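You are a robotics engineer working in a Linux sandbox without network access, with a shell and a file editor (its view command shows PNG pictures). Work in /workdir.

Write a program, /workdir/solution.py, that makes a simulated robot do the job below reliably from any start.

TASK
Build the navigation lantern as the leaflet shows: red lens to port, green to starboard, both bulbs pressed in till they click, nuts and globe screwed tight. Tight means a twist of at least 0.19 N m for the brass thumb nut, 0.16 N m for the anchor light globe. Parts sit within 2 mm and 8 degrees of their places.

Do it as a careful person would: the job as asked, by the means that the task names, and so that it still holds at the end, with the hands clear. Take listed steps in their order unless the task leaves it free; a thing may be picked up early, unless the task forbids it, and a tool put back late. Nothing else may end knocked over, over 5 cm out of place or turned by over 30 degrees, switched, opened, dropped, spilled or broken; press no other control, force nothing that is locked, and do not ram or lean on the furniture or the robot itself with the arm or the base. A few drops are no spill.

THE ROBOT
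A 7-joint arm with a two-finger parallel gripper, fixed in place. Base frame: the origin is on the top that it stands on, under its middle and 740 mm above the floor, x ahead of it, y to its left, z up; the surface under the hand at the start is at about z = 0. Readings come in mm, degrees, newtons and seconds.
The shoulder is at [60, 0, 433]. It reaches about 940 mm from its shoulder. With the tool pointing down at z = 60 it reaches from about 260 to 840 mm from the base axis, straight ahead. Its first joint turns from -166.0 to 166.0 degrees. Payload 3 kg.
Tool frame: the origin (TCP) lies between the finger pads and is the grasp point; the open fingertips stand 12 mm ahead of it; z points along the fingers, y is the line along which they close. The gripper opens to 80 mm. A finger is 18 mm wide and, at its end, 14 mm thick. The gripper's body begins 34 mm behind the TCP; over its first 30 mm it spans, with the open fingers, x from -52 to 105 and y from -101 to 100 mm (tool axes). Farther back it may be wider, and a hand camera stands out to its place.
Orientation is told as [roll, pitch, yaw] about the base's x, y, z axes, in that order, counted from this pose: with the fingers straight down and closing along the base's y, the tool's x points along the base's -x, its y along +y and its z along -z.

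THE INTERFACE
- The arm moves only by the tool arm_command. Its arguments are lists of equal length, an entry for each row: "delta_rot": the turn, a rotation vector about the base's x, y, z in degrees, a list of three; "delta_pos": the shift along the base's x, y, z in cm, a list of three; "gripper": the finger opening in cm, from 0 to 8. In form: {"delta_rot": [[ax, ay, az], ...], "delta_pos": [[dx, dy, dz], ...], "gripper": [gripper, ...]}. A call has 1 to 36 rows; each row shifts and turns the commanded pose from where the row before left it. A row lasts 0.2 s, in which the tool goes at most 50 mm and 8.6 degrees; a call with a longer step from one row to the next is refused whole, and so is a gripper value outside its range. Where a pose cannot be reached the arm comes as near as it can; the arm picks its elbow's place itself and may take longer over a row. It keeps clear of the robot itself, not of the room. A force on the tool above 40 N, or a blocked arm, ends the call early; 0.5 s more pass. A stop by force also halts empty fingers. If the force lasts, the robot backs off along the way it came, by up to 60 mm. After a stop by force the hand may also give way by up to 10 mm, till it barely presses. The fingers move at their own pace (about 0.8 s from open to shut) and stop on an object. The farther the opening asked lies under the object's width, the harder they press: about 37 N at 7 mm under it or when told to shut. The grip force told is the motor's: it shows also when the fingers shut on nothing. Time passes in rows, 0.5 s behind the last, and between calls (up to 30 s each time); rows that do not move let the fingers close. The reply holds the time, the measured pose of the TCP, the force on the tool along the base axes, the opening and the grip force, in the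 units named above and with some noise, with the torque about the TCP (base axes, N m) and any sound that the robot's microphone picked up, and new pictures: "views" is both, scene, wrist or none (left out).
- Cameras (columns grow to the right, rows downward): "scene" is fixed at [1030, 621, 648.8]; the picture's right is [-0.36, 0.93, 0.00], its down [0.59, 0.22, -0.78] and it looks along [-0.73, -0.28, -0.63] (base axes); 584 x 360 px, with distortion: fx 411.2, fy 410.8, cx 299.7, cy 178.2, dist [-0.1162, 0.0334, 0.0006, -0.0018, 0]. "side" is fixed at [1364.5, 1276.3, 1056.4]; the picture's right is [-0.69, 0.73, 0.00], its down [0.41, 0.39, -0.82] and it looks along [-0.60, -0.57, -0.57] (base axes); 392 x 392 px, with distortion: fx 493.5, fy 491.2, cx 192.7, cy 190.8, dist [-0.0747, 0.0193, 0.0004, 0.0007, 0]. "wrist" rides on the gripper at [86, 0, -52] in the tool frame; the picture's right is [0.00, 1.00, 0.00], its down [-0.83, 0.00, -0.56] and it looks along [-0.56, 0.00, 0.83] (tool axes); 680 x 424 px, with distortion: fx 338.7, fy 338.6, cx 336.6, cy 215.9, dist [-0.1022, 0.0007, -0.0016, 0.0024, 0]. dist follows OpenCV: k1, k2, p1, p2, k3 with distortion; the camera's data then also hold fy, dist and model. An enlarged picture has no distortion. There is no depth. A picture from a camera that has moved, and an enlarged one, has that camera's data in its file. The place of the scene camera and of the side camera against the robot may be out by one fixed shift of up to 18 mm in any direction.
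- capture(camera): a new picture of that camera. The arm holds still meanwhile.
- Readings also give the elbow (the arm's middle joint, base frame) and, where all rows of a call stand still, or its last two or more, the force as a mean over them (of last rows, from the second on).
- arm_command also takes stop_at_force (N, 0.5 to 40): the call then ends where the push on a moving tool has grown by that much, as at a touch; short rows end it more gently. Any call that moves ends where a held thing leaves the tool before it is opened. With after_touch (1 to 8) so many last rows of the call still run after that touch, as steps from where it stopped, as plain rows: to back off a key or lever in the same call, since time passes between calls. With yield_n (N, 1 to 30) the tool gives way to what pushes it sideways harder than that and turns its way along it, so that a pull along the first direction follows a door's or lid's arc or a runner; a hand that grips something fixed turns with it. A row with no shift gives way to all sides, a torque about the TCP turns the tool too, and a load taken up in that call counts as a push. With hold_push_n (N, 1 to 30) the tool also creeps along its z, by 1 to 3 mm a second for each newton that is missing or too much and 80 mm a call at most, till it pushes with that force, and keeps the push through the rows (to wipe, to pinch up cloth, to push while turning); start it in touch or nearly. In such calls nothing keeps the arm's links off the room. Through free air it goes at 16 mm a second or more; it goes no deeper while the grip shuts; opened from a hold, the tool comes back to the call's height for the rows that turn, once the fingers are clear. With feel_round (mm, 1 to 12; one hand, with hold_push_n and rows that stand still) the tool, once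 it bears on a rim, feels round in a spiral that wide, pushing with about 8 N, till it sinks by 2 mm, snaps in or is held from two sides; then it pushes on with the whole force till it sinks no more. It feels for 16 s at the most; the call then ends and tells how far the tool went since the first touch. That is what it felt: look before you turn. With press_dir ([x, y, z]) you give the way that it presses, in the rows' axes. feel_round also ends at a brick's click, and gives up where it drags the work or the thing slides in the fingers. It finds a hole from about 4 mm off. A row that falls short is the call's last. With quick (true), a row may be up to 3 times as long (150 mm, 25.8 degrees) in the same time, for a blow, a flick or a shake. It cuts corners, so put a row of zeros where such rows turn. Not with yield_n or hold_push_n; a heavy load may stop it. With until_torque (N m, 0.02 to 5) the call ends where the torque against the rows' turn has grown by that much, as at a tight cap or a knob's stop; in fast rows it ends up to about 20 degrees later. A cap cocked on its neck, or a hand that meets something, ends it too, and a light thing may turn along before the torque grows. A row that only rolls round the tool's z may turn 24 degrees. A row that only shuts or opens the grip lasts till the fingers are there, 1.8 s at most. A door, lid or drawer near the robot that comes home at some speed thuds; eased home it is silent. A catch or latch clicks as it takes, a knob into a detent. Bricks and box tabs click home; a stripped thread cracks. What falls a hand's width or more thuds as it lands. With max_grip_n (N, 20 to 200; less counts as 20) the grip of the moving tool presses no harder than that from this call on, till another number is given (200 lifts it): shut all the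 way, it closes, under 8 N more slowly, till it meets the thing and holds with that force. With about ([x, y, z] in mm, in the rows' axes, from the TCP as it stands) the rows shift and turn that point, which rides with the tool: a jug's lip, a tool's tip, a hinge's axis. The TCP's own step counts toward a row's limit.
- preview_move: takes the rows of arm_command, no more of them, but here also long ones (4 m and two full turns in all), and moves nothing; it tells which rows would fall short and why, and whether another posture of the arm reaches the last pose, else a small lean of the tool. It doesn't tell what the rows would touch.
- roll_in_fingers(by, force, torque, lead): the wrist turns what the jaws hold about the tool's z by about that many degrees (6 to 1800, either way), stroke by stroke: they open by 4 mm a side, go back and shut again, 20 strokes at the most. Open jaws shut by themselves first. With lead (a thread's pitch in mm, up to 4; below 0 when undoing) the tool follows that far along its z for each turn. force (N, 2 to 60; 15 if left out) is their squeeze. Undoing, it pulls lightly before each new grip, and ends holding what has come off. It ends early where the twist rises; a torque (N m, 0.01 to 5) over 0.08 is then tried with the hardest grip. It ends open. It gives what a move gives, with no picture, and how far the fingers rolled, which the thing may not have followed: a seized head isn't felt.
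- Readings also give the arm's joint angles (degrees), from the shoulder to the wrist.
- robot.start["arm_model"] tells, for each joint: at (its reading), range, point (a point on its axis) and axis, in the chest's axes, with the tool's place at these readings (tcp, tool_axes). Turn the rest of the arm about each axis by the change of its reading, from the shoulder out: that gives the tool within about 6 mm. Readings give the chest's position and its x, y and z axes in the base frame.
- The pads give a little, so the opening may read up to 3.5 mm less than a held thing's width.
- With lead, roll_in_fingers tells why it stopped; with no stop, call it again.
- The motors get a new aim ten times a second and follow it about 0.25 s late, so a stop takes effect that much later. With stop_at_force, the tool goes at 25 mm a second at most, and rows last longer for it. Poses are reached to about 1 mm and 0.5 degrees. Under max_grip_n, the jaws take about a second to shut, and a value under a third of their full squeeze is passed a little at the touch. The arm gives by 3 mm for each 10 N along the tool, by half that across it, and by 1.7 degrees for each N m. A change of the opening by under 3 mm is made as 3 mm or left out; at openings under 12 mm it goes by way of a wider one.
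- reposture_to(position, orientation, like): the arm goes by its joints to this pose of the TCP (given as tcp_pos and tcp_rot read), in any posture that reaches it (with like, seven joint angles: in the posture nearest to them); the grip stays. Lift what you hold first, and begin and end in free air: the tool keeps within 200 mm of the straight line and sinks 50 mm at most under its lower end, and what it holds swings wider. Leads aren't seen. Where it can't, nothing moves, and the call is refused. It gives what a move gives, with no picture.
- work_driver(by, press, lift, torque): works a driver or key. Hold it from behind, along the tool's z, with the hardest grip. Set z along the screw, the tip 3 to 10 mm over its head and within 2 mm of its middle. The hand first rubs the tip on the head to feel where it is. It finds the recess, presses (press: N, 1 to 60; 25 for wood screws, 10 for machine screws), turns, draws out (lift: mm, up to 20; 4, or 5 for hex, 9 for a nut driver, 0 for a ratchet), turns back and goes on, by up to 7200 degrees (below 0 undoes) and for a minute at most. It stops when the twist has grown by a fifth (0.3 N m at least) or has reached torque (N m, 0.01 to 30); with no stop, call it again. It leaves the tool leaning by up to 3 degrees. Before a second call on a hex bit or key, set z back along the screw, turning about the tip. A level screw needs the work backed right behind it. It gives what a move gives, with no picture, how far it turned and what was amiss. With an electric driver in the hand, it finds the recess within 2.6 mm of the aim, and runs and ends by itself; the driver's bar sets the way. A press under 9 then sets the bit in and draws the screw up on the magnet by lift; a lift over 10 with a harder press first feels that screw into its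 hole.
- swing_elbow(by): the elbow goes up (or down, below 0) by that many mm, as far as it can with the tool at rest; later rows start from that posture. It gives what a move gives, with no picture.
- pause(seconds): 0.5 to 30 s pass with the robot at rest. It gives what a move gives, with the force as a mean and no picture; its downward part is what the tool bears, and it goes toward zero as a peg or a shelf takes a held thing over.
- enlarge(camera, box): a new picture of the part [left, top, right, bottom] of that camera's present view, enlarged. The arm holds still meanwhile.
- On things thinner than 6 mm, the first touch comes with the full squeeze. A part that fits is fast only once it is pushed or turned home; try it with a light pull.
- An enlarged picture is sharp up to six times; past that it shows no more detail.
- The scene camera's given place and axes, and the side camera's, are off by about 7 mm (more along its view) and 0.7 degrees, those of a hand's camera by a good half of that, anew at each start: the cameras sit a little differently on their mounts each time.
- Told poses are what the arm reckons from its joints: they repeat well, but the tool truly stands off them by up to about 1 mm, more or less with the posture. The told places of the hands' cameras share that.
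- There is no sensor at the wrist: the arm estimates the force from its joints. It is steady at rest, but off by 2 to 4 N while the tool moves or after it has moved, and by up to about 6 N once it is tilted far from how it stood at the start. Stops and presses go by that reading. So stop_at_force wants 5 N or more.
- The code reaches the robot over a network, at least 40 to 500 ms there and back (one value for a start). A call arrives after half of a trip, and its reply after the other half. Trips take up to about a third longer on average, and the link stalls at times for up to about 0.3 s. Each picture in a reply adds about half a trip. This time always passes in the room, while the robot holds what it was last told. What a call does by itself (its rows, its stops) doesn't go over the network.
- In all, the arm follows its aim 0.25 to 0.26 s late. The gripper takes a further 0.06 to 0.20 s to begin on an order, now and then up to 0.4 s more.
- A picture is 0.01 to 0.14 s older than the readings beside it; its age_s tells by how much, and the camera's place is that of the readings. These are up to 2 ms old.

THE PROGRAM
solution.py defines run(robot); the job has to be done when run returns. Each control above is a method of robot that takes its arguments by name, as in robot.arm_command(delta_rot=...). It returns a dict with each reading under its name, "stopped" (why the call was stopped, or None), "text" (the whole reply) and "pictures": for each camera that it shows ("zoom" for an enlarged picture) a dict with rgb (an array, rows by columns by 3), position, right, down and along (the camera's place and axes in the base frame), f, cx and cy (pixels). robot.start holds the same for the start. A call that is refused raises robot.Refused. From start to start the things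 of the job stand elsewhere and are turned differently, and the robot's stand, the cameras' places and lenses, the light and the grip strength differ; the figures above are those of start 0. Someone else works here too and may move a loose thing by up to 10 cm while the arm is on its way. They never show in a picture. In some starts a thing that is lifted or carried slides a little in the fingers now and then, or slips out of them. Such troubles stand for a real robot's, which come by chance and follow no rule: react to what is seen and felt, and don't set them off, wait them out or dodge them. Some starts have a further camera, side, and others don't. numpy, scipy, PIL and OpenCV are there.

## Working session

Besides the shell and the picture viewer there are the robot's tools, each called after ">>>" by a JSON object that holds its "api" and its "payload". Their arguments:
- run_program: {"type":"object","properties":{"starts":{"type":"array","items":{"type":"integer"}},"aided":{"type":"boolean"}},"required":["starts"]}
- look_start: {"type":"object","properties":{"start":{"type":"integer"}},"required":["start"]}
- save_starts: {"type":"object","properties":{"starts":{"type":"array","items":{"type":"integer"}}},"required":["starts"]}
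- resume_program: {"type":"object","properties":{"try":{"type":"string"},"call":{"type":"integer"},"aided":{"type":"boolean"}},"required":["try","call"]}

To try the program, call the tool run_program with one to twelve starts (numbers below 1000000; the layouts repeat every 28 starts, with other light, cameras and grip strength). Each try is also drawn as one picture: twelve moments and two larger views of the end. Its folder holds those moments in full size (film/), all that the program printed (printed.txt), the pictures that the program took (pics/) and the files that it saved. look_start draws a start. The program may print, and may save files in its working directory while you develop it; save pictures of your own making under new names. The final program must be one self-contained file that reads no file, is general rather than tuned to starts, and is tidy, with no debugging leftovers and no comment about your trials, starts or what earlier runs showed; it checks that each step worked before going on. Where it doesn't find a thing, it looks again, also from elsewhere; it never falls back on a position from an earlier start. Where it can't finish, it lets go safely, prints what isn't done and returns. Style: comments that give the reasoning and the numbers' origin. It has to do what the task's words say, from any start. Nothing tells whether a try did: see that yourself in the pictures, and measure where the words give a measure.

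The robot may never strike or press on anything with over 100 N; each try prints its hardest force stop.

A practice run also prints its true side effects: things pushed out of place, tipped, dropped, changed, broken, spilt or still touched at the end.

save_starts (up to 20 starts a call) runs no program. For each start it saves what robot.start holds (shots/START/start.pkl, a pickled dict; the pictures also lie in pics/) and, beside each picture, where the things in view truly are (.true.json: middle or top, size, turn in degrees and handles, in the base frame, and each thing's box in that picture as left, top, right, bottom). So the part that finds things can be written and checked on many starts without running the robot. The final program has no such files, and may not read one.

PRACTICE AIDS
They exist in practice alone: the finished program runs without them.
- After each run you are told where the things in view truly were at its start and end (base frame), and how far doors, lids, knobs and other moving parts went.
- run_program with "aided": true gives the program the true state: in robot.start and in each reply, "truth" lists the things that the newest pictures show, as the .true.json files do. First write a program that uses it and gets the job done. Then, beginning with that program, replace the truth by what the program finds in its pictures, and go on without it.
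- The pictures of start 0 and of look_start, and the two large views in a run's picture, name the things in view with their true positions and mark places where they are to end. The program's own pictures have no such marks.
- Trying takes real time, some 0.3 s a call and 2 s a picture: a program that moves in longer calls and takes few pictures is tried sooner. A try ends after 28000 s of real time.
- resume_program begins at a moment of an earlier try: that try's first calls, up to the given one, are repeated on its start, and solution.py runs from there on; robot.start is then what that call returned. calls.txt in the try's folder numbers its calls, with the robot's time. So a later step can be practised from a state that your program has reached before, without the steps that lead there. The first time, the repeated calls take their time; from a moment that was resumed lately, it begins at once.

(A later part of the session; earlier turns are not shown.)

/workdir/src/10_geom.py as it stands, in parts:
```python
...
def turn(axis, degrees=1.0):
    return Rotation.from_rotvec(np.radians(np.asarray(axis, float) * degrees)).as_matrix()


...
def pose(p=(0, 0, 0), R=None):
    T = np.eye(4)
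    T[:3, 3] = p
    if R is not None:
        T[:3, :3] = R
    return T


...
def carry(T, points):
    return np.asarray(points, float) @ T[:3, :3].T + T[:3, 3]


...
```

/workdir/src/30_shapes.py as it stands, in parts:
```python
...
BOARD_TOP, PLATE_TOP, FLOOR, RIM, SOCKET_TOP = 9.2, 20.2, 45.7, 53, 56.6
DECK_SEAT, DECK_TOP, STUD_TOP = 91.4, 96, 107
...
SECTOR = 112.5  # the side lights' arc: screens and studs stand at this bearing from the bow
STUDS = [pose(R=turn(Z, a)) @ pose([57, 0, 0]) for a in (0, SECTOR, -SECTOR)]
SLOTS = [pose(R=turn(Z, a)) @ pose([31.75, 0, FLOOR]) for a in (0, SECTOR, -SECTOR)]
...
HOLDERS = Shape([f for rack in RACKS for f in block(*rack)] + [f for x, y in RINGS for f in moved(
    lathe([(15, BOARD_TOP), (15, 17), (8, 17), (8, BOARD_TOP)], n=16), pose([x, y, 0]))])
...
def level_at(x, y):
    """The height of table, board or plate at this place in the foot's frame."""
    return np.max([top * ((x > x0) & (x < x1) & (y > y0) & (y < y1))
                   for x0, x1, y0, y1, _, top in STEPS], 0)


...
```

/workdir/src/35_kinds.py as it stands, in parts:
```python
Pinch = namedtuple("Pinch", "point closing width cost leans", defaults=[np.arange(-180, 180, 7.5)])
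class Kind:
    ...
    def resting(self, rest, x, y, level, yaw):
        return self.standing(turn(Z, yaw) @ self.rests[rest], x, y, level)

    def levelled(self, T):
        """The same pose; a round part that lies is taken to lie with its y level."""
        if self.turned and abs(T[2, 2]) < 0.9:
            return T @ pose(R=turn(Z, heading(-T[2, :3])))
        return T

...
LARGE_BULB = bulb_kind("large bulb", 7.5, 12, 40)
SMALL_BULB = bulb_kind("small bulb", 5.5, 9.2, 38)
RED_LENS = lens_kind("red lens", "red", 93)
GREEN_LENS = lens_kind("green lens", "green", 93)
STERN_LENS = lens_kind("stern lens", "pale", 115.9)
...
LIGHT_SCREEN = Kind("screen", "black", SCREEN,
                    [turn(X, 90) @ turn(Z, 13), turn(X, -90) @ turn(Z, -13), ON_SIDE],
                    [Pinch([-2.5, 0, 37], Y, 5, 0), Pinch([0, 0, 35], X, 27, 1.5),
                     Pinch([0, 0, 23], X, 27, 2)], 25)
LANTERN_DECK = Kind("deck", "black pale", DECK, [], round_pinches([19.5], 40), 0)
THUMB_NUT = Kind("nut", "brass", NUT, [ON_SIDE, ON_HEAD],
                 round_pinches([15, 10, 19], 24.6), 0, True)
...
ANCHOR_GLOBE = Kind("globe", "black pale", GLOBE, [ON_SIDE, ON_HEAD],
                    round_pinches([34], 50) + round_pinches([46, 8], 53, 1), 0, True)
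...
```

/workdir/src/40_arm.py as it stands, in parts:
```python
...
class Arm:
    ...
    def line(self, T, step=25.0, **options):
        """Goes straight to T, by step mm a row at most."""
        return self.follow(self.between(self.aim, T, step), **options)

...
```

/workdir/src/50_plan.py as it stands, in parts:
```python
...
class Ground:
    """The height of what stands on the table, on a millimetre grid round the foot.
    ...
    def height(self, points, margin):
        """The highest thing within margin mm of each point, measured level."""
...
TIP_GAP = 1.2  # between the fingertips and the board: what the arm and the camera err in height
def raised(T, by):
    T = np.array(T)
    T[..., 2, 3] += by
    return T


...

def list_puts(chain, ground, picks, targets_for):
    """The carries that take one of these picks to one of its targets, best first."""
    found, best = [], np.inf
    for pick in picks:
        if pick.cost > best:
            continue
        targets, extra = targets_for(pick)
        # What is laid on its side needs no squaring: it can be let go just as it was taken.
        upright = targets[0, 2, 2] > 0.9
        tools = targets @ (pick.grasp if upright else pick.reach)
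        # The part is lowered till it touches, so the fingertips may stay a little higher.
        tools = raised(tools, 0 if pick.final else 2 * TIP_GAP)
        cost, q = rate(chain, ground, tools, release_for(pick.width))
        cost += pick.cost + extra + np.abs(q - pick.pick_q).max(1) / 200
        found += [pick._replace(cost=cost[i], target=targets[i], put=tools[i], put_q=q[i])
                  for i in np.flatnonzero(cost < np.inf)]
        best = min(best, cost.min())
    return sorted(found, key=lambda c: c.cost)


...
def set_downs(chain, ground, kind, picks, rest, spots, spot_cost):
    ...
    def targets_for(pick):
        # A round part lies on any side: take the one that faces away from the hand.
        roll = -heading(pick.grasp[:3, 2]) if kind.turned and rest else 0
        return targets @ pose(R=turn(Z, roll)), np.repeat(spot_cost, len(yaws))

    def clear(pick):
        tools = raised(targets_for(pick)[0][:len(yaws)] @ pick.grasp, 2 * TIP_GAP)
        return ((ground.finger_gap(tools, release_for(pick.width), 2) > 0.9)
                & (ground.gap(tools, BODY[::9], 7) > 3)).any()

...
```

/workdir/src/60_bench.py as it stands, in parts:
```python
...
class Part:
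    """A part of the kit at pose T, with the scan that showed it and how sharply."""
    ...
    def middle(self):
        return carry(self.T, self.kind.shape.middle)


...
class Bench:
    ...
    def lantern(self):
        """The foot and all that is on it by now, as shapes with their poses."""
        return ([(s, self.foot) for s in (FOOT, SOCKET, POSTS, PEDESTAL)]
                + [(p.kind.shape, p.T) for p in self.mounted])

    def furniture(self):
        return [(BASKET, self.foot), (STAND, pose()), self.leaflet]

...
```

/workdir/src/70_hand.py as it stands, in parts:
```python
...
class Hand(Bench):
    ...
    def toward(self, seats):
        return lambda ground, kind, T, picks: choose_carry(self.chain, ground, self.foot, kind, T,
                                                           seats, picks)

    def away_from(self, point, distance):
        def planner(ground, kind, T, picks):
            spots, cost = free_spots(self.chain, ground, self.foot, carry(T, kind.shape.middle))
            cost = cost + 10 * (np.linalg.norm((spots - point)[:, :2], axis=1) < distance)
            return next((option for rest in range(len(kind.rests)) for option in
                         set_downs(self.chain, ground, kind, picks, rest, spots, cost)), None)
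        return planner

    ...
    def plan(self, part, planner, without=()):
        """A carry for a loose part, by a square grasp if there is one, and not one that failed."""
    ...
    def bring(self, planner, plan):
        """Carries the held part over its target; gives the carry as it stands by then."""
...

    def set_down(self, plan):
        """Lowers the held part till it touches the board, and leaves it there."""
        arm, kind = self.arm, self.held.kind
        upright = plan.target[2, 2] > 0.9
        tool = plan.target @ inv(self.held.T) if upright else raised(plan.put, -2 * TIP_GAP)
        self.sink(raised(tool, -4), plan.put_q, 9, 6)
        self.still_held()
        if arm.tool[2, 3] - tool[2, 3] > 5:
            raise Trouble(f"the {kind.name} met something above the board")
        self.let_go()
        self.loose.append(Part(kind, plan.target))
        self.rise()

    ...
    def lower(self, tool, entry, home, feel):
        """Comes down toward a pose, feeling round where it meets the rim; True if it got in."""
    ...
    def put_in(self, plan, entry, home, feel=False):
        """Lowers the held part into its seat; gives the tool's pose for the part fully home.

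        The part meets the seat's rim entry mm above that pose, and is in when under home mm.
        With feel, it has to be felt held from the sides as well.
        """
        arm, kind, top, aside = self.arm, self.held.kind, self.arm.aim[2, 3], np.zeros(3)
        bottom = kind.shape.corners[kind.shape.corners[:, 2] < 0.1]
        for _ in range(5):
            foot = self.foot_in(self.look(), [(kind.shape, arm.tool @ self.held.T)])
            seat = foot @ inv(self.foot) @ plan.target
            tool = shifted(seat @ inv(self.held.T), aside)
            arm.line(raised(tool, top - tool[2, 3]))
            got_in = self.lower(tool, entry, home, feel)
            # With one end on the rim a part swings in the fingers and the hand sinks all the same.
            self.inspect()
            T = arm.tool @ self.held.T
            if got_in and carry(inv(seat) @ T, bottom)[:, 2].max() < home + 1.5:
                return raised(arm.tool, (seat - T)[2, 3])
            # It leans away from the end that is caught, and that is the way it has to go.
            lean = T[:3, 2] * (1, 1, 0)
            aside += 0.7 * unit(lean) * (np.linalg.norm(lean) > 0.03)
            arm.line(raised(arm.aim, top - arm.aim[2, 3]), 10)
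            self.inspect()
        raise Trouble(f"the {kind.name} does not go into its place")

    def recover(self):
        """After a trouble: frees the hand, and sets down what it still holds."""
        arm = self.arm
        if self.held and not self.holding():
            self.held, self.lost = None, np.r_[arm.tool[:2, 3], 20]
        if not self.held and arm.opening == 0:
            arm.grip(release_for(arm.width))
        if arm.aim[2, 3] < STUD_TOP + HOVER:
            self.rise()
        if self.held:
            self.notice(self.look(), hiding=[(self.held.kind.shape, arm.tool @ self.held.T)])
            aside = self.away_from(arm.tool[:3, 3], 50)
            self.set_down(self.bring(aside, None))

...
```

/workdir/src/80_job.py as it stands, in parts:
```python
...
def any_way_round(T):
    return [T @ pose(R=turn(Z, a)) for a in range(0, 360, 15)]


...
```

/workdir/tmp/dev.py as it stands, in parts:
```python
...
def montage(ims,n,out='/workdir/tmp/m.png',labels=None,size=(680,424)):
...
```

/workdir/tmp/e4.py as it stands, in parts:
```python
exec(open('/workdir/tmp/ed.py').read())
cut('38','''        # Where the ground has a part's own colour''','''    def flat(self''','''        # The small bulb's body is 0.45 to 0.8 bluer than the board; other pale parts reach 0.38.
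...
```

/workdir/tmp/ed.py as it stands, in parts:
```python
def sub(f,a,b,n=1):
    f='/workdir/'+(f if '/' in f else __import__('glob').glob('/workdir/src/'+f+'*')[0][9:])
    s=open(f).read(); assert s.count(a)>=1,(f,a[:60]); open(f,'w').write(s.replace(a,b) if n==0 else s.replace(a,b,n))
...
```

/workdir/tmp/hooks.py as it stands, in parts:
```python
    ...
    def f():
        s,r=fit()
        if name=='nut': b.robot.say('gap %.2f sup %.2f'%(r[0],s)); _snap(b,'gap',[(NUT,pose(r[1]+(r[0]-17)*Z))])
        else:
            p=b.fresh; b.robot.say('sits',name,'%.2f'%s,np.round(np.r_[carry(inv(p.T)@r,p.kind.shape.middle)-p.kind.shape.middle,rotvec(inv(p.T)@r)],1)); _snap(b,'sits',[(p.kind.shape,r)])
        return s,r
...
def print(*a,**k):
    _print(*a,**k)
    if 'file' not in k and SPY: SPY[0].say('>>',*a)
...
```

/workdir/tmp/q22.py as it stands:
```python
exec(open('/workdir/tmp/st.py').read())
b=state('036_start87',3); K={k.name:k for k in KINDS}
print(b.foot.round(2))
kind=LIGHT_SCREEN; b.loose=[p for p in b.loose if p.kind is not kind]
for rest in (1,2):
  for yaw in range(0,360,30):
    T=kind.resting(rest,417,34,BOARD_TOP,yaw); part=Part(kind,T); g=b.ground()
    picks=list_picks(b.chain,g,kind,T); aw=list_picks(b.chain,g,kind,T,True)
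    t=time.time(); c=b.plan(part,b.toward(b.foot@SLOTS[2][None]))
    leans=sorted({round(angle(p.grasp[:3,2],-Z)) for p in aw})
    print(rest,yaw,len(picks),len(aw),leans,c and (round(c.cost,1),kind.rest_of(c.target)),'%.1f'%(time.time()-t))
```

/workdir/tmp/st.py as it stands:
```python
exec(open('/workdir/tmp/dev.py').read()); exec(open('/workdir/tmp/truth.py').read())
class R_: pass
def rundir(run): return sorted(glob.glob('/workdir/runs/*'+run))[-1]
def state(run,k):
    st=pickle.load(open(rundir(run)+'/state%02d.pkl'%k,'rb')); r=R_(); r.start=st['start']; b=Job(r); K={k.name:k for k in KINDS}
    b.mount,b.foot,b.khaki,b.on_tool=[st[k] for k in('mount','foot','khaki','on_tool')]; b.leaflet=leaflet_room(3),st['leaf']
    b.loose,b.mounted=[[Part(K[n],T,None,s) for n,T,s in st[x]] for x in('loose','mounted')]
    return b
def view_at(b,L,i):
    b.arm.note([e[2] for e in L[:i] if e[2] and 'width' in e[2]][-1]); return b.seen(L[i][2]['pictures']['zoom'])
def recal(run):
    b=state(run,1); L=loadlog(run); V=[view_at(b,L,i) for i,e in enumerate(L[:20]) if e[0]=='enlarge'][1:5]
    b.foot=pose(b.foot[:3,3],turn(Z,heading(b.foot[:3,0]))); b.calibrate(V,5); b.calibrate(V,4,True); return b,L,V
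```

```bash
cd /workdir; cat tmp/ed.py; cat > tmp/e40.py <<'E'
exec(open('/workdir/tmp/ed.py').read())
# --- laying a part on its side
sub('50','''        targets, extra = targets_for(pick)
        # What is laid on its side needs no squaring: it can be let go just as it was taken.
        upright = targets[0, 2, 2] > 0.9
        tools = targets @ (pick.grasp if upright else pick.reach)
        # The part is lowered till it touches, so the fingertips may stay a little higher.
        tools = raised(tools, 0 if pick.final else 2 * TIP_GAP)
''','''        targets, extra = targets_for(pick)
        tools = put_poses(targets, pick)
''')
sub('50','''def list_puts(chain,''','''def put_poses(targets, pick):
    """The tool's poses that bring a part to these targets."""
    # What is laid on its side needs no squaring: it can be let go just as it was taken.
    tools = targets @ (pick.grasp if targets[0, 2, 2] > 0.9 else pick.reach)
    # The part is lowered till it touches, so the fingertips may stay a little higher.
    return raised(tools, 0 if pick.final else 2 * TIP_GAP)


def list_puts(chain,''')
sub('50','''        tools = raised(targets_for(pick)[0][:len(yaws)] @ pick.grasp, 2 * TIP_GAP)
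''','''        tools = put_poses(targets_for(pick)[0][:len(yaws)], pick)
''')
sub('35','''                     Pinch([0, 0, 23], X, 27, 2)], 25)''','''                     Pinch([0, 0, 23], X, 27, 2), Pinch([2, 0, 22.7], Z, 45.4, 3)], 25)''')
# --- set down
sub('70','''    def set_down(self, plan):
        """Lowers the held part till it touches the board, and leaves it there."""''','''    def set_down(self, plan, early=5):
        """Lowers the held part till it touches the board, at most so many mm sooner than it
        should, and leaves it there.
        """''')
sub('70','if arm.tool[2, 3] - tool[2, 3] > 5:','if arm.tool[2, 3] - tool[2, 3] > early:')
sub('70','''            self.set_down(self.bring(aside, None))''','''            # The spot has just been seen bare, so an early touch means that it hangs lower.
            self.set_down(self.bring(aside, None), early=30)''')
# --- caught thread
sub('70','''            arm.line(raised(arm.aim, top - arm.aim[2, 3]), 10)
''','''            # If a thread has caught, the lantern would come along: 6 mm pull with 20 N, and it
            # weighs 32 N.
            arm.line(raised(arm.tool, 6), 2)
            if arm.force[2] < -10:
                arm.line(arm.tool)
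                return arm.tool
            arm.line(raised(arm.aim, top - arm.aim[2, 3]), 10)
''')
E
python tmp/e40.py; python tmp/q22.py | tail -24
```

```text
def sub(f,a,b,n=1):
    f='/workdir/'+(f if '/' in f else __import__('glob').glob('/workdir/src/'+f+'*')[0][9:])
    s=open(f).read(); assert s.count(a)>=1,(f,a[:60]); open(f,'w').write(s.replace(a,b) if n==0 else s.replace(a,b,n))
def cut(f,a,z,b):
    "replace from the start of a up to (not including) z by b"
    f='/workdir/'+(f if '/' in f else __import__('glob').glob('/workdir/src/'+f+'*')[0][9:])
    s=open(f).read(); i=s.index(a); j=s.index(z,i) if z else len(s); open(f,'w').write(s[:i]+b+s[j:])
1 0 45 176 [52, 60, 68, 75, 82, 90, 105, 112, 120, 128, 135] (np.float64(17.0), 0) 0.2
1 30 50 176 [45, 52, 60, 68, 75, 90, 98, 105, 112, 120, 128, 135] (np.float64(16.5), 0) 0.3
1 60 25 173 [60, 67, 75, 90, 98] (np.float64(5.2), 1) 0.5
1 90 43 235 [52, 60, 67, 75, 82, 90, 98] (np.float64(15.5), 0) 0.3
1 120 38 215 [60, 68, 75, 90, 98] (np.float64(17.0), 0) 0.2
1 150 28 137 [45, 52, 60, 67, 75, 90, 98] (np.float64(15.2), 0) 0.3
1 180 50 175 [45, 52, 60, 68, 75, 90, 98, 105, 112, 120, 128] (np.float64(15.2), 0) 0.3
1 210 52 178 [45, 52, 60, 68, 75, 82, 90, 105, 112, 120, 128, 135] (np.float64(15.3), 0) 0.3
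1 240 26 164 [82, 90, 105, 112, 120] (np.float64(5.5), 1) 0.4
1 270 43 228 [82, 90, 105, 112, 120, 128] (np.float64(5.5), 1) 0.4
1 300 43 229 [82, 90, 105, 112, 120, 128] (np.float64(5.5), 1) 0.4
1 330 29 149 [82, 90, 105, 112, 120, 128, 135] (np.float64(5.2), 1) 0.3
2 0 48 179 [45, 52, 60, 68, 75, 90, 98, 105, 112, 120, 128] (np.float64(15.2), 0) 0.3
2 30 51 177 [45, 52, 60, 67, 75, 82, 90, 105, 112, 120, 128, 135] (np.float64(15.3), 0) 0.3
2 60 26 174 [82, 90, 105, 112, 120] (np.float64(5.4), 2) 0.4
2 90 43 235 [82, 90, 105, 112, 120, 128] (np.float64(5.5), 2) 0.4
2 120 42 220 [82, 90, 105, 112, 120, 128] (np.float64(5.4), 2) 0.4
2 150 27 135 [82, 90, 105, 112, 120, 128, 135] (np.float64(5.2), 2) 0.3
2 180 47 170 [52, 60, 67, 75, 82, 90, 105, 112, 120, 128, 135] (np.float64(16.9), 0) 0.2
2 210 51 175 [45, 52, 60, 68, 75, 90, 98, 105, 112, 120, 128, 135] (np.float64(16.5), 0) 0.3
2 240 25 162 [60, 67, 75, 90, 98] (np.float64(5.2), 2) 0.4
2 270 43 228 [52, 60, 68, 75, 82, 90, 98] (np.float64(15.5), 0) 0.3
2 300 39 227 [60, 68, 75, 90, 98] (np.float64(17.0), 0) 0.2
2 330 30 152 [45, 52, 60, 68, 75, 90, 98] (np.float64(15.2), 0) 0.3
```

```bash
cd /workdir; cat > tmp/q23.py <<'E'
exec(open('/workdir/tmp/st.py').read())
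import sys
rng=np.random.default_rng(int(sys.argv[1])); N=int(sys.argv[2])
runs=[d for d in sorted(glob.glob('/workdir/runs/03[34]_*')) if glob.glob(d+'/state18.pkl')]
def lens(b): return pose([0,0,FLOOR],turn(Z,b))
J={1:(LARGE_BULB,any_way_round(pose([0,0,FLOOR]))),2:(LIGHT_SCREEN,[SLOTS[1]]),3:(LIGHT_SCREEN,[SLOTS[2]]),4:(RED_LENS,[lens(SECTOR/2)]),5:(GREEN_LENS,[lens(-SECTOR/2)]),6:(STERN_LENS,[lens(180)]),
7:(LANTERN_DECK,[pose([0,0,DECK_SEAT])]),8:(THUMB_NUT,any_way_round(raised(STUDS[0],DECK_TOP))),9:(THUMB_NUT,any_way_round(raised(STUDS[1],DECK_TOP))),10:(THUMB_NUT,any_way_round(raised(STUDS[2],DECK_TOP))),
17:(SMALL_BULB,any_way_round(pose([0,0,DECK_TOP]))),18:(ANCHOR_GLOBE,any_way_round(pose([0,0,DECK_TOP])))}
def sample(rng,zone):
    run=runs[rng.integers(len(runs))][-11:]; k=list(J)[rng.integers(len(J))]; kind,seats=J[k]; b=state(run,k)
    same=[p for p in b.loose if p.kind is kind]
    if same: b.loose.remove(same[0])
    others=Ground(b.foot,[carry(T,s.triangles) for s,T in [*b.lantern(),*b.furniture(),(HOLDERS,b.foot),*[(p.kind.shape,p.T) for p in b.loose]]])
    while True:
        xy=rng.uniform([-125,-140],[125,140]) if zone=='near' else rng.uniform([-230,-440],[170,430])
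        if zone!='near' and (abs(xy)<[125,140]).all(): continue
        rest=rng.integers(len(kind.rests)); lv=float(level_at(*xy))
        T=kind.resting(rest,*xy,lv,rng.uniform(0,360)); c=carry(T,kind.cloud)
        if (level_at(*c.T[:2])>lv).any() or (level_at(*c.T[:2])<lv).mean()>0.3: continue
        T=b.foot@T
        if others.height(carry(T,kind.cloud),0).max()>lv+0.5: continue
        p=Part(kind,kind.levelled(T)); b.loose.append(p); return run,k,b,p,b.toward(b.foot@np.array(seats)),xy,rest
if __name__=='__main__':
  out=[]
  for zone in ('near','far'):
    res={}
    for i in range(N):
        run,k,b,p,planner,xy,rest=sample(rng,zone)
        if b.plan(p,planner): r='plan'
        elif b.plan(p,b.away_from(p.middle(),100)) or b.plan(p,b.anyhow): r='move'
        elif b.plan(p,planner,[q for q in b.loose if q is not p]): r='neigh'
        else: r='NONE'; out.append((run,k,p.T)); print(zone,run,k,p.kind.name,rest,xy.round(),'r%.0f'%np.linalg.norm(xy),'reach %.0f'%np.linalg.norm(p.middle()[:2]),flush=True)
        res[r]=res.get(r,0)+1
    print(zone,res)
  pickle.dump(out,open('/workdir/tmp/none%s.pkl'%sys.argv[1],'wb'))
E
(python tmp/q23.py 1 100 > tmp/q23_1.txt &  python tmp/q23.py 2 100 > tmp/q23_2.txt; wait); cat tmp/q23_[12].txt
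```

```text
near 033_start67 9 nut 2 [ 79. -34.] r86 reach 413
near 033_start59 10 nut 2 [-62.  64.] r89 reach 295
near 033_start64 10 nut 1 [99. 72.] r122 reach 501
near 034_start80 9 nut 0 [ 74. -43.] r86 reach 408
near 033_start59 5 green lens 1 [-65.  57.] r87 reach 295
near {'plan': 93, 'move': 2, 'NONE': 5}
far 033_start64 10 nut 1 [ 163. -234.] r285 reach 199
far 033_start62 1 large bulb 2 [-211.  391.] r444 reach 927
far 033_start70 18 globe 1 [129.  38.] r134 reach 459
far {'plan': 92, 'NONE': 3, 'move': 3, 'neigh': 2}
near {'plan': 99, 'move': 1}
far 034_start76 4 red lens 0 [-229.  393.] r455 reach 939
far 034_start74 2 screen 1 [-124. -390.] r409 reach 196
far {'plan': 87, 'NONE': 2, 'move': 9, 'neigh': 2}
```

```bash
cd /workdir; cat src/38_see.py src/20_fit.py
```

```text
# ---------------------------------------------------------------------------------------------
# Finding things by their colours
# ---------------------------------------------------------------------------------------------

def ramp(v, zero, one):
    return np.clip((v - zero) / (one - zero), 0, 1)


def find_foot(view):
    """The likeliest pose of the foot in a view, and how well it fits: 1 is perfect.

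    Seen from above it is a black disc on a white plate with a red and a green label, on khaki.
    """
    red, green, blue = np.log(view.smooth + 4).transpose(2, 0, 1)
    warm, cool = red - green, blue - green
    khaki = ramp(abs(warm - 0.08), 0.13, 0.07) * ramp(abs(cool + 0.22), 0.13, 0.07)
    white = ramp(abs(warm), 0.15, 0.08) * ramp(abs(cool), 0.16, 0.1) * ramp(green, 4.6, 5.0)
    ticks = np.arange(-900, 900, 5.0)
    grid = np.stack(np.meshgrid(ticks, ticks), -1)

    def from_above(picture, z):
        q = carry(inv(view.camera), np.dstack([grid, np.full(grid.shape[:2], z)]))
        uv = view.pixels(q)
        return np.float32(view.sample(uv, picture) * (view.within(uv) & (q[..., 2] > 50)))

    maps = [from_above(white, PLATE_TOP), from_above(khaki, BOARD_TOP),
            from_above(ramp(green, 4.6, 4.2), RIM),
            from_above(ramp(warm, 0.25, 0.45) * ramp(cool, -0.35, -0.2), PLATE_TOP),
            from_above(ramp(warm, -0.1, -0.25) * ramp(cool, 0.05, -0.05), PLATE_TOP)]
    near = grid[150:211, 150:211]
    best = (0, None)
    for yaw in range(0, 360, 6):
        x, y = (near @ turn(Z, yaw)[:2, :2]).transpose(2, 0, 1)
        r, out = np.hypot(x, y), np.maximum(abs(x) - 85, abs(y) - 100)
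        port, starboard = ((abs(x + 51) < 10) & (abs(y - side) < 21) for side in (75, -75))
        areas = [(out < 0) & (r > 60) & ~port & ~starboard, (out > 5) & (out < 30), r < 45,
                 port, starboard]
        score = np.mean([cv2.filter2D(m, -1, np.float32(a / a.sum()))
                         for m, a in zip(maps, areas)], 0)
        if score.max() > best[0]:
            best = (score.max(), pose([*grid.reshape(-1, 2)[score.argmax()], 0], turn(Z, yaw)))
    return best


def ribs_at_ends(view, T, hiding):
    """How ribbed a lens at pose T looks near its bottom and near its top; zeros if it is hidden.

    The ribs on its outer face end 10 mm from its bottom, but only 5.5 mm from its top.
    """
    heights = np.arange(2, 43.1, 0.25)
    normals = turn(np.outer(np.arange(-40, 41, 2), Z)) @ X
    q = carry(inv(view.camera) @ T, 40 * normals[:, None] + heights[:, None] * Z)
    uv = view.pixels(q)
    to_eye = unit(carry(inv(T), view.camera[:3, 3]) - [40, 0, 22])
    clear = (normals @ to_eye > 0.4) & view.within(uv).all(1)
    for shape, U in hiding:
        hidden = covered(q[:, ::20].reshape(-1, 3), carry(inv(view.camera) @ U, shape.triangles))
        clear &= ~hidden.reshape(len(q), -1).any(1)
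    if clear.sum() < 8:
        return 0, 0
    shade = view.sample(uv[clear]).mean(0)
    ripple = np.linalg.norm(shade - gaussian_filter1d(shade, 5, axis=0), axis=1)
    return tuple(ripple[abs(heights - z) < 1.6].mean() for z in (7, 38))


def disc(radius):
    return cv2.getStructuringElement(cv2.MORPH_ELLIPSE, (2 * radius + 1,) * 2)


def grown(mask, by):
    return cv2.dilate(np.uint8(mask), disc(by))


def tinted(red, green, blue, top, plain):
    """Where something pale lies before the white plate, from the logarithms of the colours.

    The stern lens is 0.03 to 0.07 bluer than the plate's top, whose own tint varies with the
    light; the bulbs' dots are 0.3 yellower.
    """
    if (top & plain).sum() < 1000:
        return np.False_
    tint, known = cv2.GaussianBlur(blue - red, (0, 0), 1), top & plain
    usual = tint[known].clip(*np.percentile(tint[known], [10, 80]))
    tint -= np.polyfit(green[known], usual, 1)[0] * green
    bluer = np.uint8(plain & (tint > np.median(tint[known]) + 0.022))
    dots = top & (blue - green < np.median((blue - green)[known]) - 0.12)
    marks = cv2.morphologyEx(bluer, cv2.MORPH_OPEN, disc(2)) | grown(dots, 2)
    return cv2.morphologyEx(marks, cv2.MORPH_CLOSE, disc(3)) > 0


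# gain is the area explained less the area contradicted, purity the same as a share, and seen the
# share of the silhouette that is in sight.
Match = namedtuple("Match", "gain purity seen kind T")


class Scan:
    """A view laid flat over the table, a pixel to the millimetre, and sorted by colour.

    hiding are the shapes, with their poses, behind which nothing can be told. khaki is the board's
    colour, for a view that shows too little of it. With search_plate, faint tints on the white
    plate count as well.
    """

    CORNER, SIZE, LEVEL = np.array([-380, -480]), (1040, 620), 25.0

    def __init__(self, view, foot, hiding, khaki=None, search_plate=False):
        self.view, self.foot, self.eye = view, foot, carry(inv(foot), view.camera[:3, 3])
        y, x = np.indices(self.SIZE, np.float32) + self.CORNER[::-1, None, None]
        q = carry(inv(view.camera) @ foot, np.dstack([x, y, np.full(self.SIZE, self.LEVEL)]))
        uv = view.pixels(q)

        def behind(*things):
            return view.sample(uv, grown(np.max([view.mask(*t) for t in things], 0), 3)) > 0

        # Farther off, or at a flatter angle, a lens's wall is under two pixels thick.
        far = np.linalg.norm(q, axis=2) > min(520, 2.2 * (self.eye[2] - self.LEVEL))
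        self.open = view.within(uv, 4) & (q[..., 2] > 20) & ~far & ~behind(*hiding)
        self.open[[0, -1]] = self.open[:, [0, -1]] = False
        self.left = self.open.copy()  # what no known part explains yet
        colour = np.log(view.sample(uv) + 4)
        board = self.open & (level_at(x, y) == BOARD_TOP)
        self.khaki = np.median(colour[board], 0) if board.sum() > 8000 or khaki is None else khaki
        r, light, b = np.float32(colour - self.khaki).transpose(2, 0, 1)
        warm, cool = r - light, b - light
        # Against the board, shadows keep their hue, wood is 0.15 warmer, and grey is 0.3 bluer.
        red, green = ramp(warm, 0.35, 0.55), ramp(warm, -0.18, -0.32) * ramp(cool, 0.1, 0)
        grey = (1 - red) * (1 - green)
        black = ramp(light, -0.7, -1.0) * ramp(b - r, -0.02, 0.08) * grey
        pale = np.maximum(ramp(b - r, 0.08, 0.18), ramp(light, 0.15, 0.3)) * (grey - black)
        # A bulb's yellow dots look like the board: close them.
        pale = np.minimum(cv2.morphologyEx(pale, cv2.MORPH_CLOSE, disc(3)), grey - black)
        brass = ramp(cool, -0.18, -0.3) * ramp(abs(warm - 0.1), 0.25, 0.18) * ramp(light, 0, -0.2)
        self.colours = dict(red=red, green=green, black=black, pale=pale, brass=brass)
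        # The small bulb's body is 0.45 to 0.8 bluer than the board; other pale parts reach 0.38.
        self.blue = (b - r > 0.4) & (pale > 0.5)
        # Where the ground has a part's own colour, that colour is no sign of the part.
        labels, plate = behind((LABELS, foot)), grown(behind((PLATE_BLOCK, foot)), 2) > 0
        if search_plate:
            top = self.open & (grown(~behind((PLATE, foot)), 6) == 0)
            # Print and glare have tints of their own.
            plain = (grown(behind((LABELS, foot), (LETTERS, foot)), 2) == 0) & (colour.max(2) < 5.49)
            plate &= ~(tinted(r, light, b, top & (pale > 0.9), plain) | self.blue & plain)
        self.blind = dict(red=labels, green=labels, black=np.False_, pale=plate,
                          brass=behind((HOLDERS, foot)))

    def flat(self, points):
        """Where points in the foot's frame fall in the scan."""
        ray = points - self.eye
        stretch = (self.LEVEL - self.eye[2]) / np.minimum(ray[..., 2:], -20)
        return self.eye[:2] + ray[..., :2] * stretch - self.CORNER

    def stencil(self, shape, T, border=7):
        """The silhouette of a shape at pose T, and its corner in the scan."""
        uv = self.flat(carry(inv(self.foot) @ T, shape.triangles))
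        corner = np.floor(uv.min((0, 1))).astype(int) - border
        out = np.zeros((np.ceil(uv.max((0, 1))).astype(int) + border + 1 - corner)[::-1], np.uint8)
        a, b = uv[:, 1] - uv[:, 0], uv[:, 2] - uv[:, 0]
        for triangle in np.int32((uv[a[:, 0] * b[:, 1] > a[:, 1] * b[:, 0]] - corner) * 8):
            cv2.fillConvexPoly(out, triangle, 1, shift=3)
        return out, corner

    def window(self, corner, shape):
        """The index of a rectangle of the scan; beyond the scan its border repeats."""
        return np.ix_(*((corner[1 - i] + np.arange(shape[i])).clip(0, self.SIZE[i] - 1)
                        for i in (0, 1)))

    def evidence(self, kind, within):
        """How much each place tells of this kind, and where its colours are."""
        own = sum(self.colours[c] * ~self.blind[c] for c in kind.colours)
        unsure = sum(self.colours[c] * self.blind[c] for c in kind.colours)
        return np.float32(within * (1 - 0.75 * unsure)), np.float32(within * own)

    def match(self, kind, T, slide=0, evidence=None):
        """Slides a part's silhouette to where it covers most of its colour and little else."""
        inside, corner = self.stencil(kind.shape, T)
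        band = grown(inside, 6) - grown(inside, 2)
        told, own = (m[self.window(corner - slide, np.add(inside.shape, 2 * slide))]
                     for m in evidence or self.evidence(kind, self.open))
        seen, hit, spill = (cv2.matchTemplate(m, np.float32(k), cv2.TM_CCORR)
                            for m, k in ((told, inside), (own, inside), (own, band)))
        gain = 2 * hit - seen - spill
        at = np.unravel_index(gain.argmax(), gain.shape)
        shrink = (self.eye[2] - carry(T, kind.shape.middle)[2]) / (self.eye[2] - self.LEVEL)
        return Match(gain[at], hit[at] / (seen[at] + spill[at] + 1), seen[at] / inside.sum(), kind,
                     shifted(T, self.foot[:3, :2] @ np.subtract(at[::-1], slide) * shrink))

    def sharpness(self, match):
        """Pixels to the millimetre on a matched part, less by the share that is hidden."""
        middle = carry(inv(self.view.camera) @ match.T, match.kind.shape.middle)
        return match.seen * self.view.f[0] / np.linalg.norm(middle)

    def explain(self, kind, T):
        inside, corner = self.stencil(kind.shape, T)
        self.left[self.window(corner, inside.shape)] &= grown(inside, 3) == 0

    def patches(self):
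        """The largest coloured patch that is left and could be a part, again and again."""
        some = sum(m * ~self.blind[c] for c, m in self.colours.items())
        for _ in range(20):
            _, labels, stats, _ = cv2.connectedComponentsWithStats(
                np.uint8(cv2.GaussianBlur(some * self.left, (0, 0), 1.2) > 0.55))
            area = stats[:, cv2.CC_STAT_AREA]
            # From a nut's third to the deck with a neighbour; the background is larger.
            area = np.where((area > 130) & (area < 25000), area, 0)
            if not area.any():
                return
            yield labels == area.argmax()

    def guesses(self, patch):
        """The parts, in each way that they can rest, that would best explain a patch."""
        rows, columns = np.nonzero(patch)
        ray = np.r_[self.CORNER + [columns.mean(), rows.mean()], self.LEVEL] - self.eye
        slide = int(max(np.ptp(rows), np.ptp(columns)) / 3) + 12
        found, wrong_bulb = [], LARGE_BULB if self.blue[patch].sum() > 15 else SMALL_BULB
        for kind in KINDS:
            if (kind is wrong_bulb
                    or self.colours[kind.colours[0]][patch].sum() < max(50, 0.15 * len(rows))):
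                continue
            evidence = self.evidence(kind, self.left)
            for rest in range(len(kind.rests)):
                height = carry(kind.resting(rest, 0, 0, BOARD_TOP, 0), kind.shape.middle)[2]
                x, y, _ = self.eye + ray * (height - self.eye[2]) / ray[2]
                round_ = kind.turned and abs(kind.rests[rest][2, 2]) > 0.5
                ring = [self.match(kind, self.foot @ kind.resting(rest, x, y, level_at(x, y), yaw),
                                   slide, evidence) for yaw in range(0, 360, 360 if round_ else 12)]
                found += [m for i, m in enumerate(ring)
                          if m.gain >= max(ring[i - 1].gain, ring[(i + 1) % len(ring)].gain)]
        return sorted((m for m in found if m.purity > 0.4 and m.seen > 0.35), key=lambda m: -m.gain)


# ---------------------------------------------------------------------------------------------
# Fitting shapes to the edges in pictures
# ---------------------------------------------------------------------------------------------

class View:
    """A picture, and the pose of the camera that took it."""

    def __init__(self, picture, width=80.0):
        self.rgb = np.ascontiguousarray(picture["rgb"][..., :3])
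        self.size = np.array(self.rgb.shape[1::-1])
        self.f = np.array([picture["f"], picture.get("fy", picture["f"])])
        self.centre = np.array([picture["cx"], picture["cy"]])
        self.dist = np.array(picture.get("dist", np.zeros(5)), float)
        axes = np.c_[picture["right"], picture["down"], picture["along"]]
        self.told = pose(picture["position"], Rotation.from_matrix(axes).as_matrix())
        self.camera = self.told
        self.tool, self.width = None, width
        self.smooth = cv2.GaussianBlur(self.rgb.astype(np.float32), (0, 0), 0.7)

    def pixels(self, q):
        """Where points in the camera's frame fall in the picture (OpenCV's lens model)."""
        x, y = (q[..., i] / np.maximum(q[..., 2], 1.0) for i in (0, 1))
        if self.dist.any():
            k1, k2, p1, p2, k3 = self.dist[:5]
            r2 = np.minimum(x * x + y * y, 2.5)
            k = 1 + r2 * (k1 + r2 * (k2 + r2 * k3))
            x, y = (x * k + 2 * p1 * x * y + p2 * (r2 + 2 * x * x),
                    y * k + 2 * p2 * x * y + p1 * (r2 + 2 * y * y))
        return np.stack([x, y], -1) * self.f + self.centre

    def nearer(self, T, shape, by):
        """A shape's pose moved toward the camera. Glare and blur make a shape look larger or
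        smaller, and so nearer or farther, than it is: a fit leaves that to an unknown of its own.
        """
        return shifted(T, by * unit(self.camera[:3, 3] - carry(T, shape.middle)))

    def within(self, uv, border=0.0):
        return ((uv >= border) & (uv <= self.size - 1 - border)).all(-1)

    def sample(self, uv, image=None):
        uv = np.asarray(uv, np.float32)
        return cv2.remap(self.smooth if image is None else image, uv[..., 0], uv[..., 1],
                         cv2.INTER_LINEAR, borderMode=cv2.BORDER_REPLICATE)

    def mask(self, shape, T):
        """The pixels that a shape at pose T covers, in a picture without distortion."""
        out = np.zeros(self.rgb.shape[:2], np.uint8)
        for q in moved(shape.faces, inv(self.camera) @ T):
            ahead = q[:, 2] - 10
            if ahead.min() < 0:
                # Cut the face off just in front of the camera.
                kept = []
                for i in range(len(q)):
                    if ahead[i - 1] * ahead[i] < 0:
                        kept.append(q[i] + (q[i - 1] - q[i]) * ahead[i] / (ahead[i] - ahead[i - 1]))
                    if ahead[i] >= 0:
                        kept.append(q[i])
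                q = np.array(kept)
            if len(q):
                cv2.fillConvexPoly(out, np.round(self.pixels(q) * 8).astype(np.int32), 1, shift=3)
        return out


def covered(points, triangles, gap=0.6):
    """Which points (camera frame) have a triangle more than gap mm in front of them."""
    a, b, c = triangles.transpose(1, 0, 2)
    n = np.cross(b - a, c - a)
    level = (n * a).sum(1)
    a, b, c, n, level = (v[level < 0] for v in (a, b, c, n, level))
    d = unit(points)
    hit = (d @ np.cross(a, b).T <= 0) & (d @ np.cross(b, c).T <= 0) & (d @ np.cross(c, a).T <= 0)
    reach = level / np.minimum(d @ n.T, -1e-9)
    return (hit & (reach < np.linalg.norm(points, axis=1)[:, None] - gap)).any(1)


def visible_edges(view, shape, T, blockers=(), count=260):
    """Points along the edges in sight of a shape at pose T in the camera's frame.

    Gives them in the shape's frame, with the edge's direction and whether it is the outline.
    """
    eye = inv(T)[:3, 3]
    left = ((eye - shape.start) * shape.left).sum(1) > 0
    right = ((eye - shape.start) * shape.right).sum(1) > 0
    rim = left != right
    k = np.flatnonzero(rim | (left & right & shape.crease))
    start, run = shape.start[k], shape.end[k] - shape.start[k]
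    length = np.linalg.norm(np.cross(run, unit(start - eye)), axis=1)
    ends = np.cumsum(length)
    at = (np.arange(2 * count) + 0.5) / (2 * count) * ends[-1]
    j = np.searchsorted(ends, at)
    points = start[j] + run[j] * (1 - (ends[j] - at) / length[j])[:, None]
    along = unit(run[j]) * np.where(left[k[j]], 1, -1)[:, None]
    q = carry(T, points)
    keep = view.within(view.pixels(q), 4) & (q[:, 2] > 20)
    own = carry(T, shape.triangles)
    keep[keep] = ~covered(q[keep], own)
    here = carry(T, shape.middle)
    for other, U in blockers:
        there = carry(U, other.middle)
        aside = np.linalg.norm(there - here * np.clip(there @ here / (here @ here), 0, 1))
        if aside < shape.radius + other.radius:
            keep[keep] = ~covered(q[keep], carry(U, other.triangles), 0.0)
    points, along, q, rim = points[keep], along[keep], q[keep], rim[k[j]][keep]
    outward = unit(np.cross(q, along @ T[:3, :3].T))
    rim[rim] = ~covered((q + 0.3 * outward)[rim], own, -1e4)
    return points, along, rim


def edge_candidates(view, uv, normal, reach, keep=4):
    """The strongest colour steps within reach pixels across an edge: offsets and strengths."""
    s = np.arange(-np.ceil(reach) - 2, np.ceil(reach) + 2.1, 0.5)
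    line = uv[:, None] + s[None, :, None] * normal[:, None]
    side = 1.5 * normal[:, None, ::-1] * (1, -1)
    colour = (view.sample(line - side) + view.sample(line) + view.sample(line + side)) / 3
    rise = colour[:, 4:] - colour[:, :-4]
    step = np.linalg.norm(rise, axis=2)
    before, here, after = step[:, :-2], step[:, 1:-1], step[:, 2:]
    # A step counts for more in the dark, where the same shapes differ by fewer grey levels.
    strength = np.linalg.norm(11 * rise / np.sqrt(colour[:, 2:-2] + 12), axis=2)[:, 1:-1]
    peak = np.where((here > before) & (here >= after) & view.within(line[:, 3:-3], 1), strength, 0)
    offset = s[3:-3] + 0.25 * (before - after) / np.minimum(before - 2 * here + after, -1e-6)
    best = np.argsort(-peak, axis=1)[:, :keep]
    return np.take_along_axis(offset, best, 1), np.take_along_axis(peak, best, 1)


class Sighting:
    """One shape in one view; place(x) is its pose in the camera's frame for the unknowns x.

    support is the share of its outline that the view bears out; inner edges weigh less in a fit.
    """

    def __init__(self, view, shape, place, blockers=(), inner=0.4, count=260):
        self.view, self.shape, self.place = view, shape, place
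        self.blockers, self.inner, self.count = blockers, inner, count
        self.support = self.seen = 0.0

    def match(self, x, reach):
        view, T = self.view, self.place(x)
        self.points, along, self.rim = visible_edges(view, self.shape, T, self.blockers, self.count)
        self.seen = len(self.points)
        if self.seen:
            self.uv = view.pixels(carry(T, self.points))
            ahead = view.pixels(carry(T, self.points + 0.05 * along)) - self.uv
            self.normal = unit(ahead)[:, ::-1] * (-1, 1)
            self.scale = view.f[0] / np.median(carry(T, self.points)[:, 2])
            self.offsets, steps = edge_candidates(view, self.uv, self.normal,
                                                  max(3.0, reach * self.scale))
            # Soft shadows and grain give steps under about 5; a real edge gives 15 and more.
            self.worth = steps ** 3 / (steps ** 3 + 11.0 ** 3) * (0.7 + 0.3 * np.tanh(steps / 60))

    def moved_by(self, x):
        uv = self.view.pixels(carry(self.place(x), self.points))
        return ((uv - self.uv) * self.normal).sum(1)

    def backed(self, offsets, which):
        """The share of these edge points that have a step within half a millimetre."""
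        near = np.abs(self.offsets - offsets[:, None]) < max(1.5, 0.45 * self.scale)
        backed = (self.worth * near).max(1) > 0.3
        return backed[which].mean() if which.any() else backed.mean()

    def inside(self):
        """The share of the edges within the outline that the view bears out, with no fitting."""
        self.match(None, 1)
        return self.backed(np.zeros(self.seen), ~self.rim) if self.seen else 0

    def equations(self, x, blur):
        """Weighted rows that pull each edge point toward the steps near it."""
        here = self.moved_by(x)
        sigma = max(0.8, blur * self.scale)
        miss = self.offsets - here[:, None]
        weight = self.worth * np.exp(-0.5 * (miss / sigma) ** 2)
        best = weight.argmax(1)[:, None]
        miss, weight = (np.take_along_axis(v, best, 1)[:, 0] for v in (miss, weight))
        self.support = self.backed(here, self.rim)
        # Neighbouring points err together, so a whole outline counts as about 60 readings.
        weight = weight * np.where(self.rim, 1.0, self.inner) * 60 / self.count
        J = np.array([self.moved_by(x + 0.01 * e) - here for e in np.eye(len(x))]).T / 0.01
        w = np.sqrt(weight) / max(0.4, 0.5 * sigma)
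        return J * w[:, None], miss * w


def settle(sightings, spread, reach=3.0, x=None, prior=None):
    """Finds the unknowns x that lay the shapes' edges on those of the pictures.

    spread is how far each unknown may be from zero, reach how far (mm) the edges may be off at
    first. The search narrows step by step. prior(x) gives further misses, in standard deviations.
    """
    spread = np.asarray(spread, float)
    x = np.zeros(len(spread)) if x is None else np.array(x, float)
    blur = reach / 2
    while True:
        for s in sightings:
            s.match(x, 2.5 * blur)
        for _ in range(3):
            rows = [s.equations(x, blur) for s in sightings if s.seen]
            rows.append((np.diag(1 / spread), -x / spread))
            if prior is not None:
                here = prior(x)
                J = np.array([prior(x + 0.01 * e) - here for e in np.eye(len(x))]).T / 0.01
                rows.append((J, -here))
            J, miss = np.vstack([r[0] for r in rows]), np.concatenate([r[1] for r in rows])
            x = x + np.linalg.lstsq(J, miss, rcond=None)[0]
        if blur < 0.16:
            return x
        blur *= 0.6
```

```bash
cd /workdir; grep "#" runs/036_start86/trace.txt | awk '/STATE 7/{p=1} p' | head -14 | cut -c1-170; python - <<'E'
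exec(open('/workdir/tmp/dev.py').read())
import re
n=int(re.search(r'STATE 7 call (\d+)',open('/workdir/runs/036_start86/trace.txt').read()).group(1))
fs=[f for f in sorted(glob.glob('/workdir/runs/036_start86/o0*')) if n<=int(f.split('/o')[-1][:4])][:8]
montage([cv2.imread(f) for f in fs],2,labels=[f[-20:] for f in fs],size=(560,350))
E
```

```text
   # STATE 7 call 454
   # notice 1.9s ['deck r0 [368.9,194.6,18.0] s2.3'] gone ['deck']
   # plan 0.2s deck cost 0.1 final True w40 o52 T0 tilt 0>0 to [320.6,394.3,91.0] r0
   # notice 1.7s ['deck r0 [369.0,193.9,18.1] s1.6'] gone ['deck']
   # inhand deck 0.88/132 [-0.  -0.2 -0.1 -0.2 -0.3 -0.2] w 40.3 
   # >> Trouble: stopped on the way: the held thing left the tool; the commanded pose is now the measured one
   # notice 2.4s ['globe r0 [393.9,362.9,47.4] s0.3'] gone []
   # notice 1.8s [] gone ['globe']
   # notice 2.5s ['globe r0 [288.8,32.7,35.8] s2.6'] gone ['globe']
   # notice 0.1s [] gone []
   # notice 2.6s ['nut r0 [169.1,84.2,16.0] s0.8'] gone ['nut']
   # notice 1.4s ['deck r0 [413.3,310.3,28.4] s0.3'] gone []
   # notice 1.4s [] gone ['deck']
   # notice 1.2s [] gone []
```

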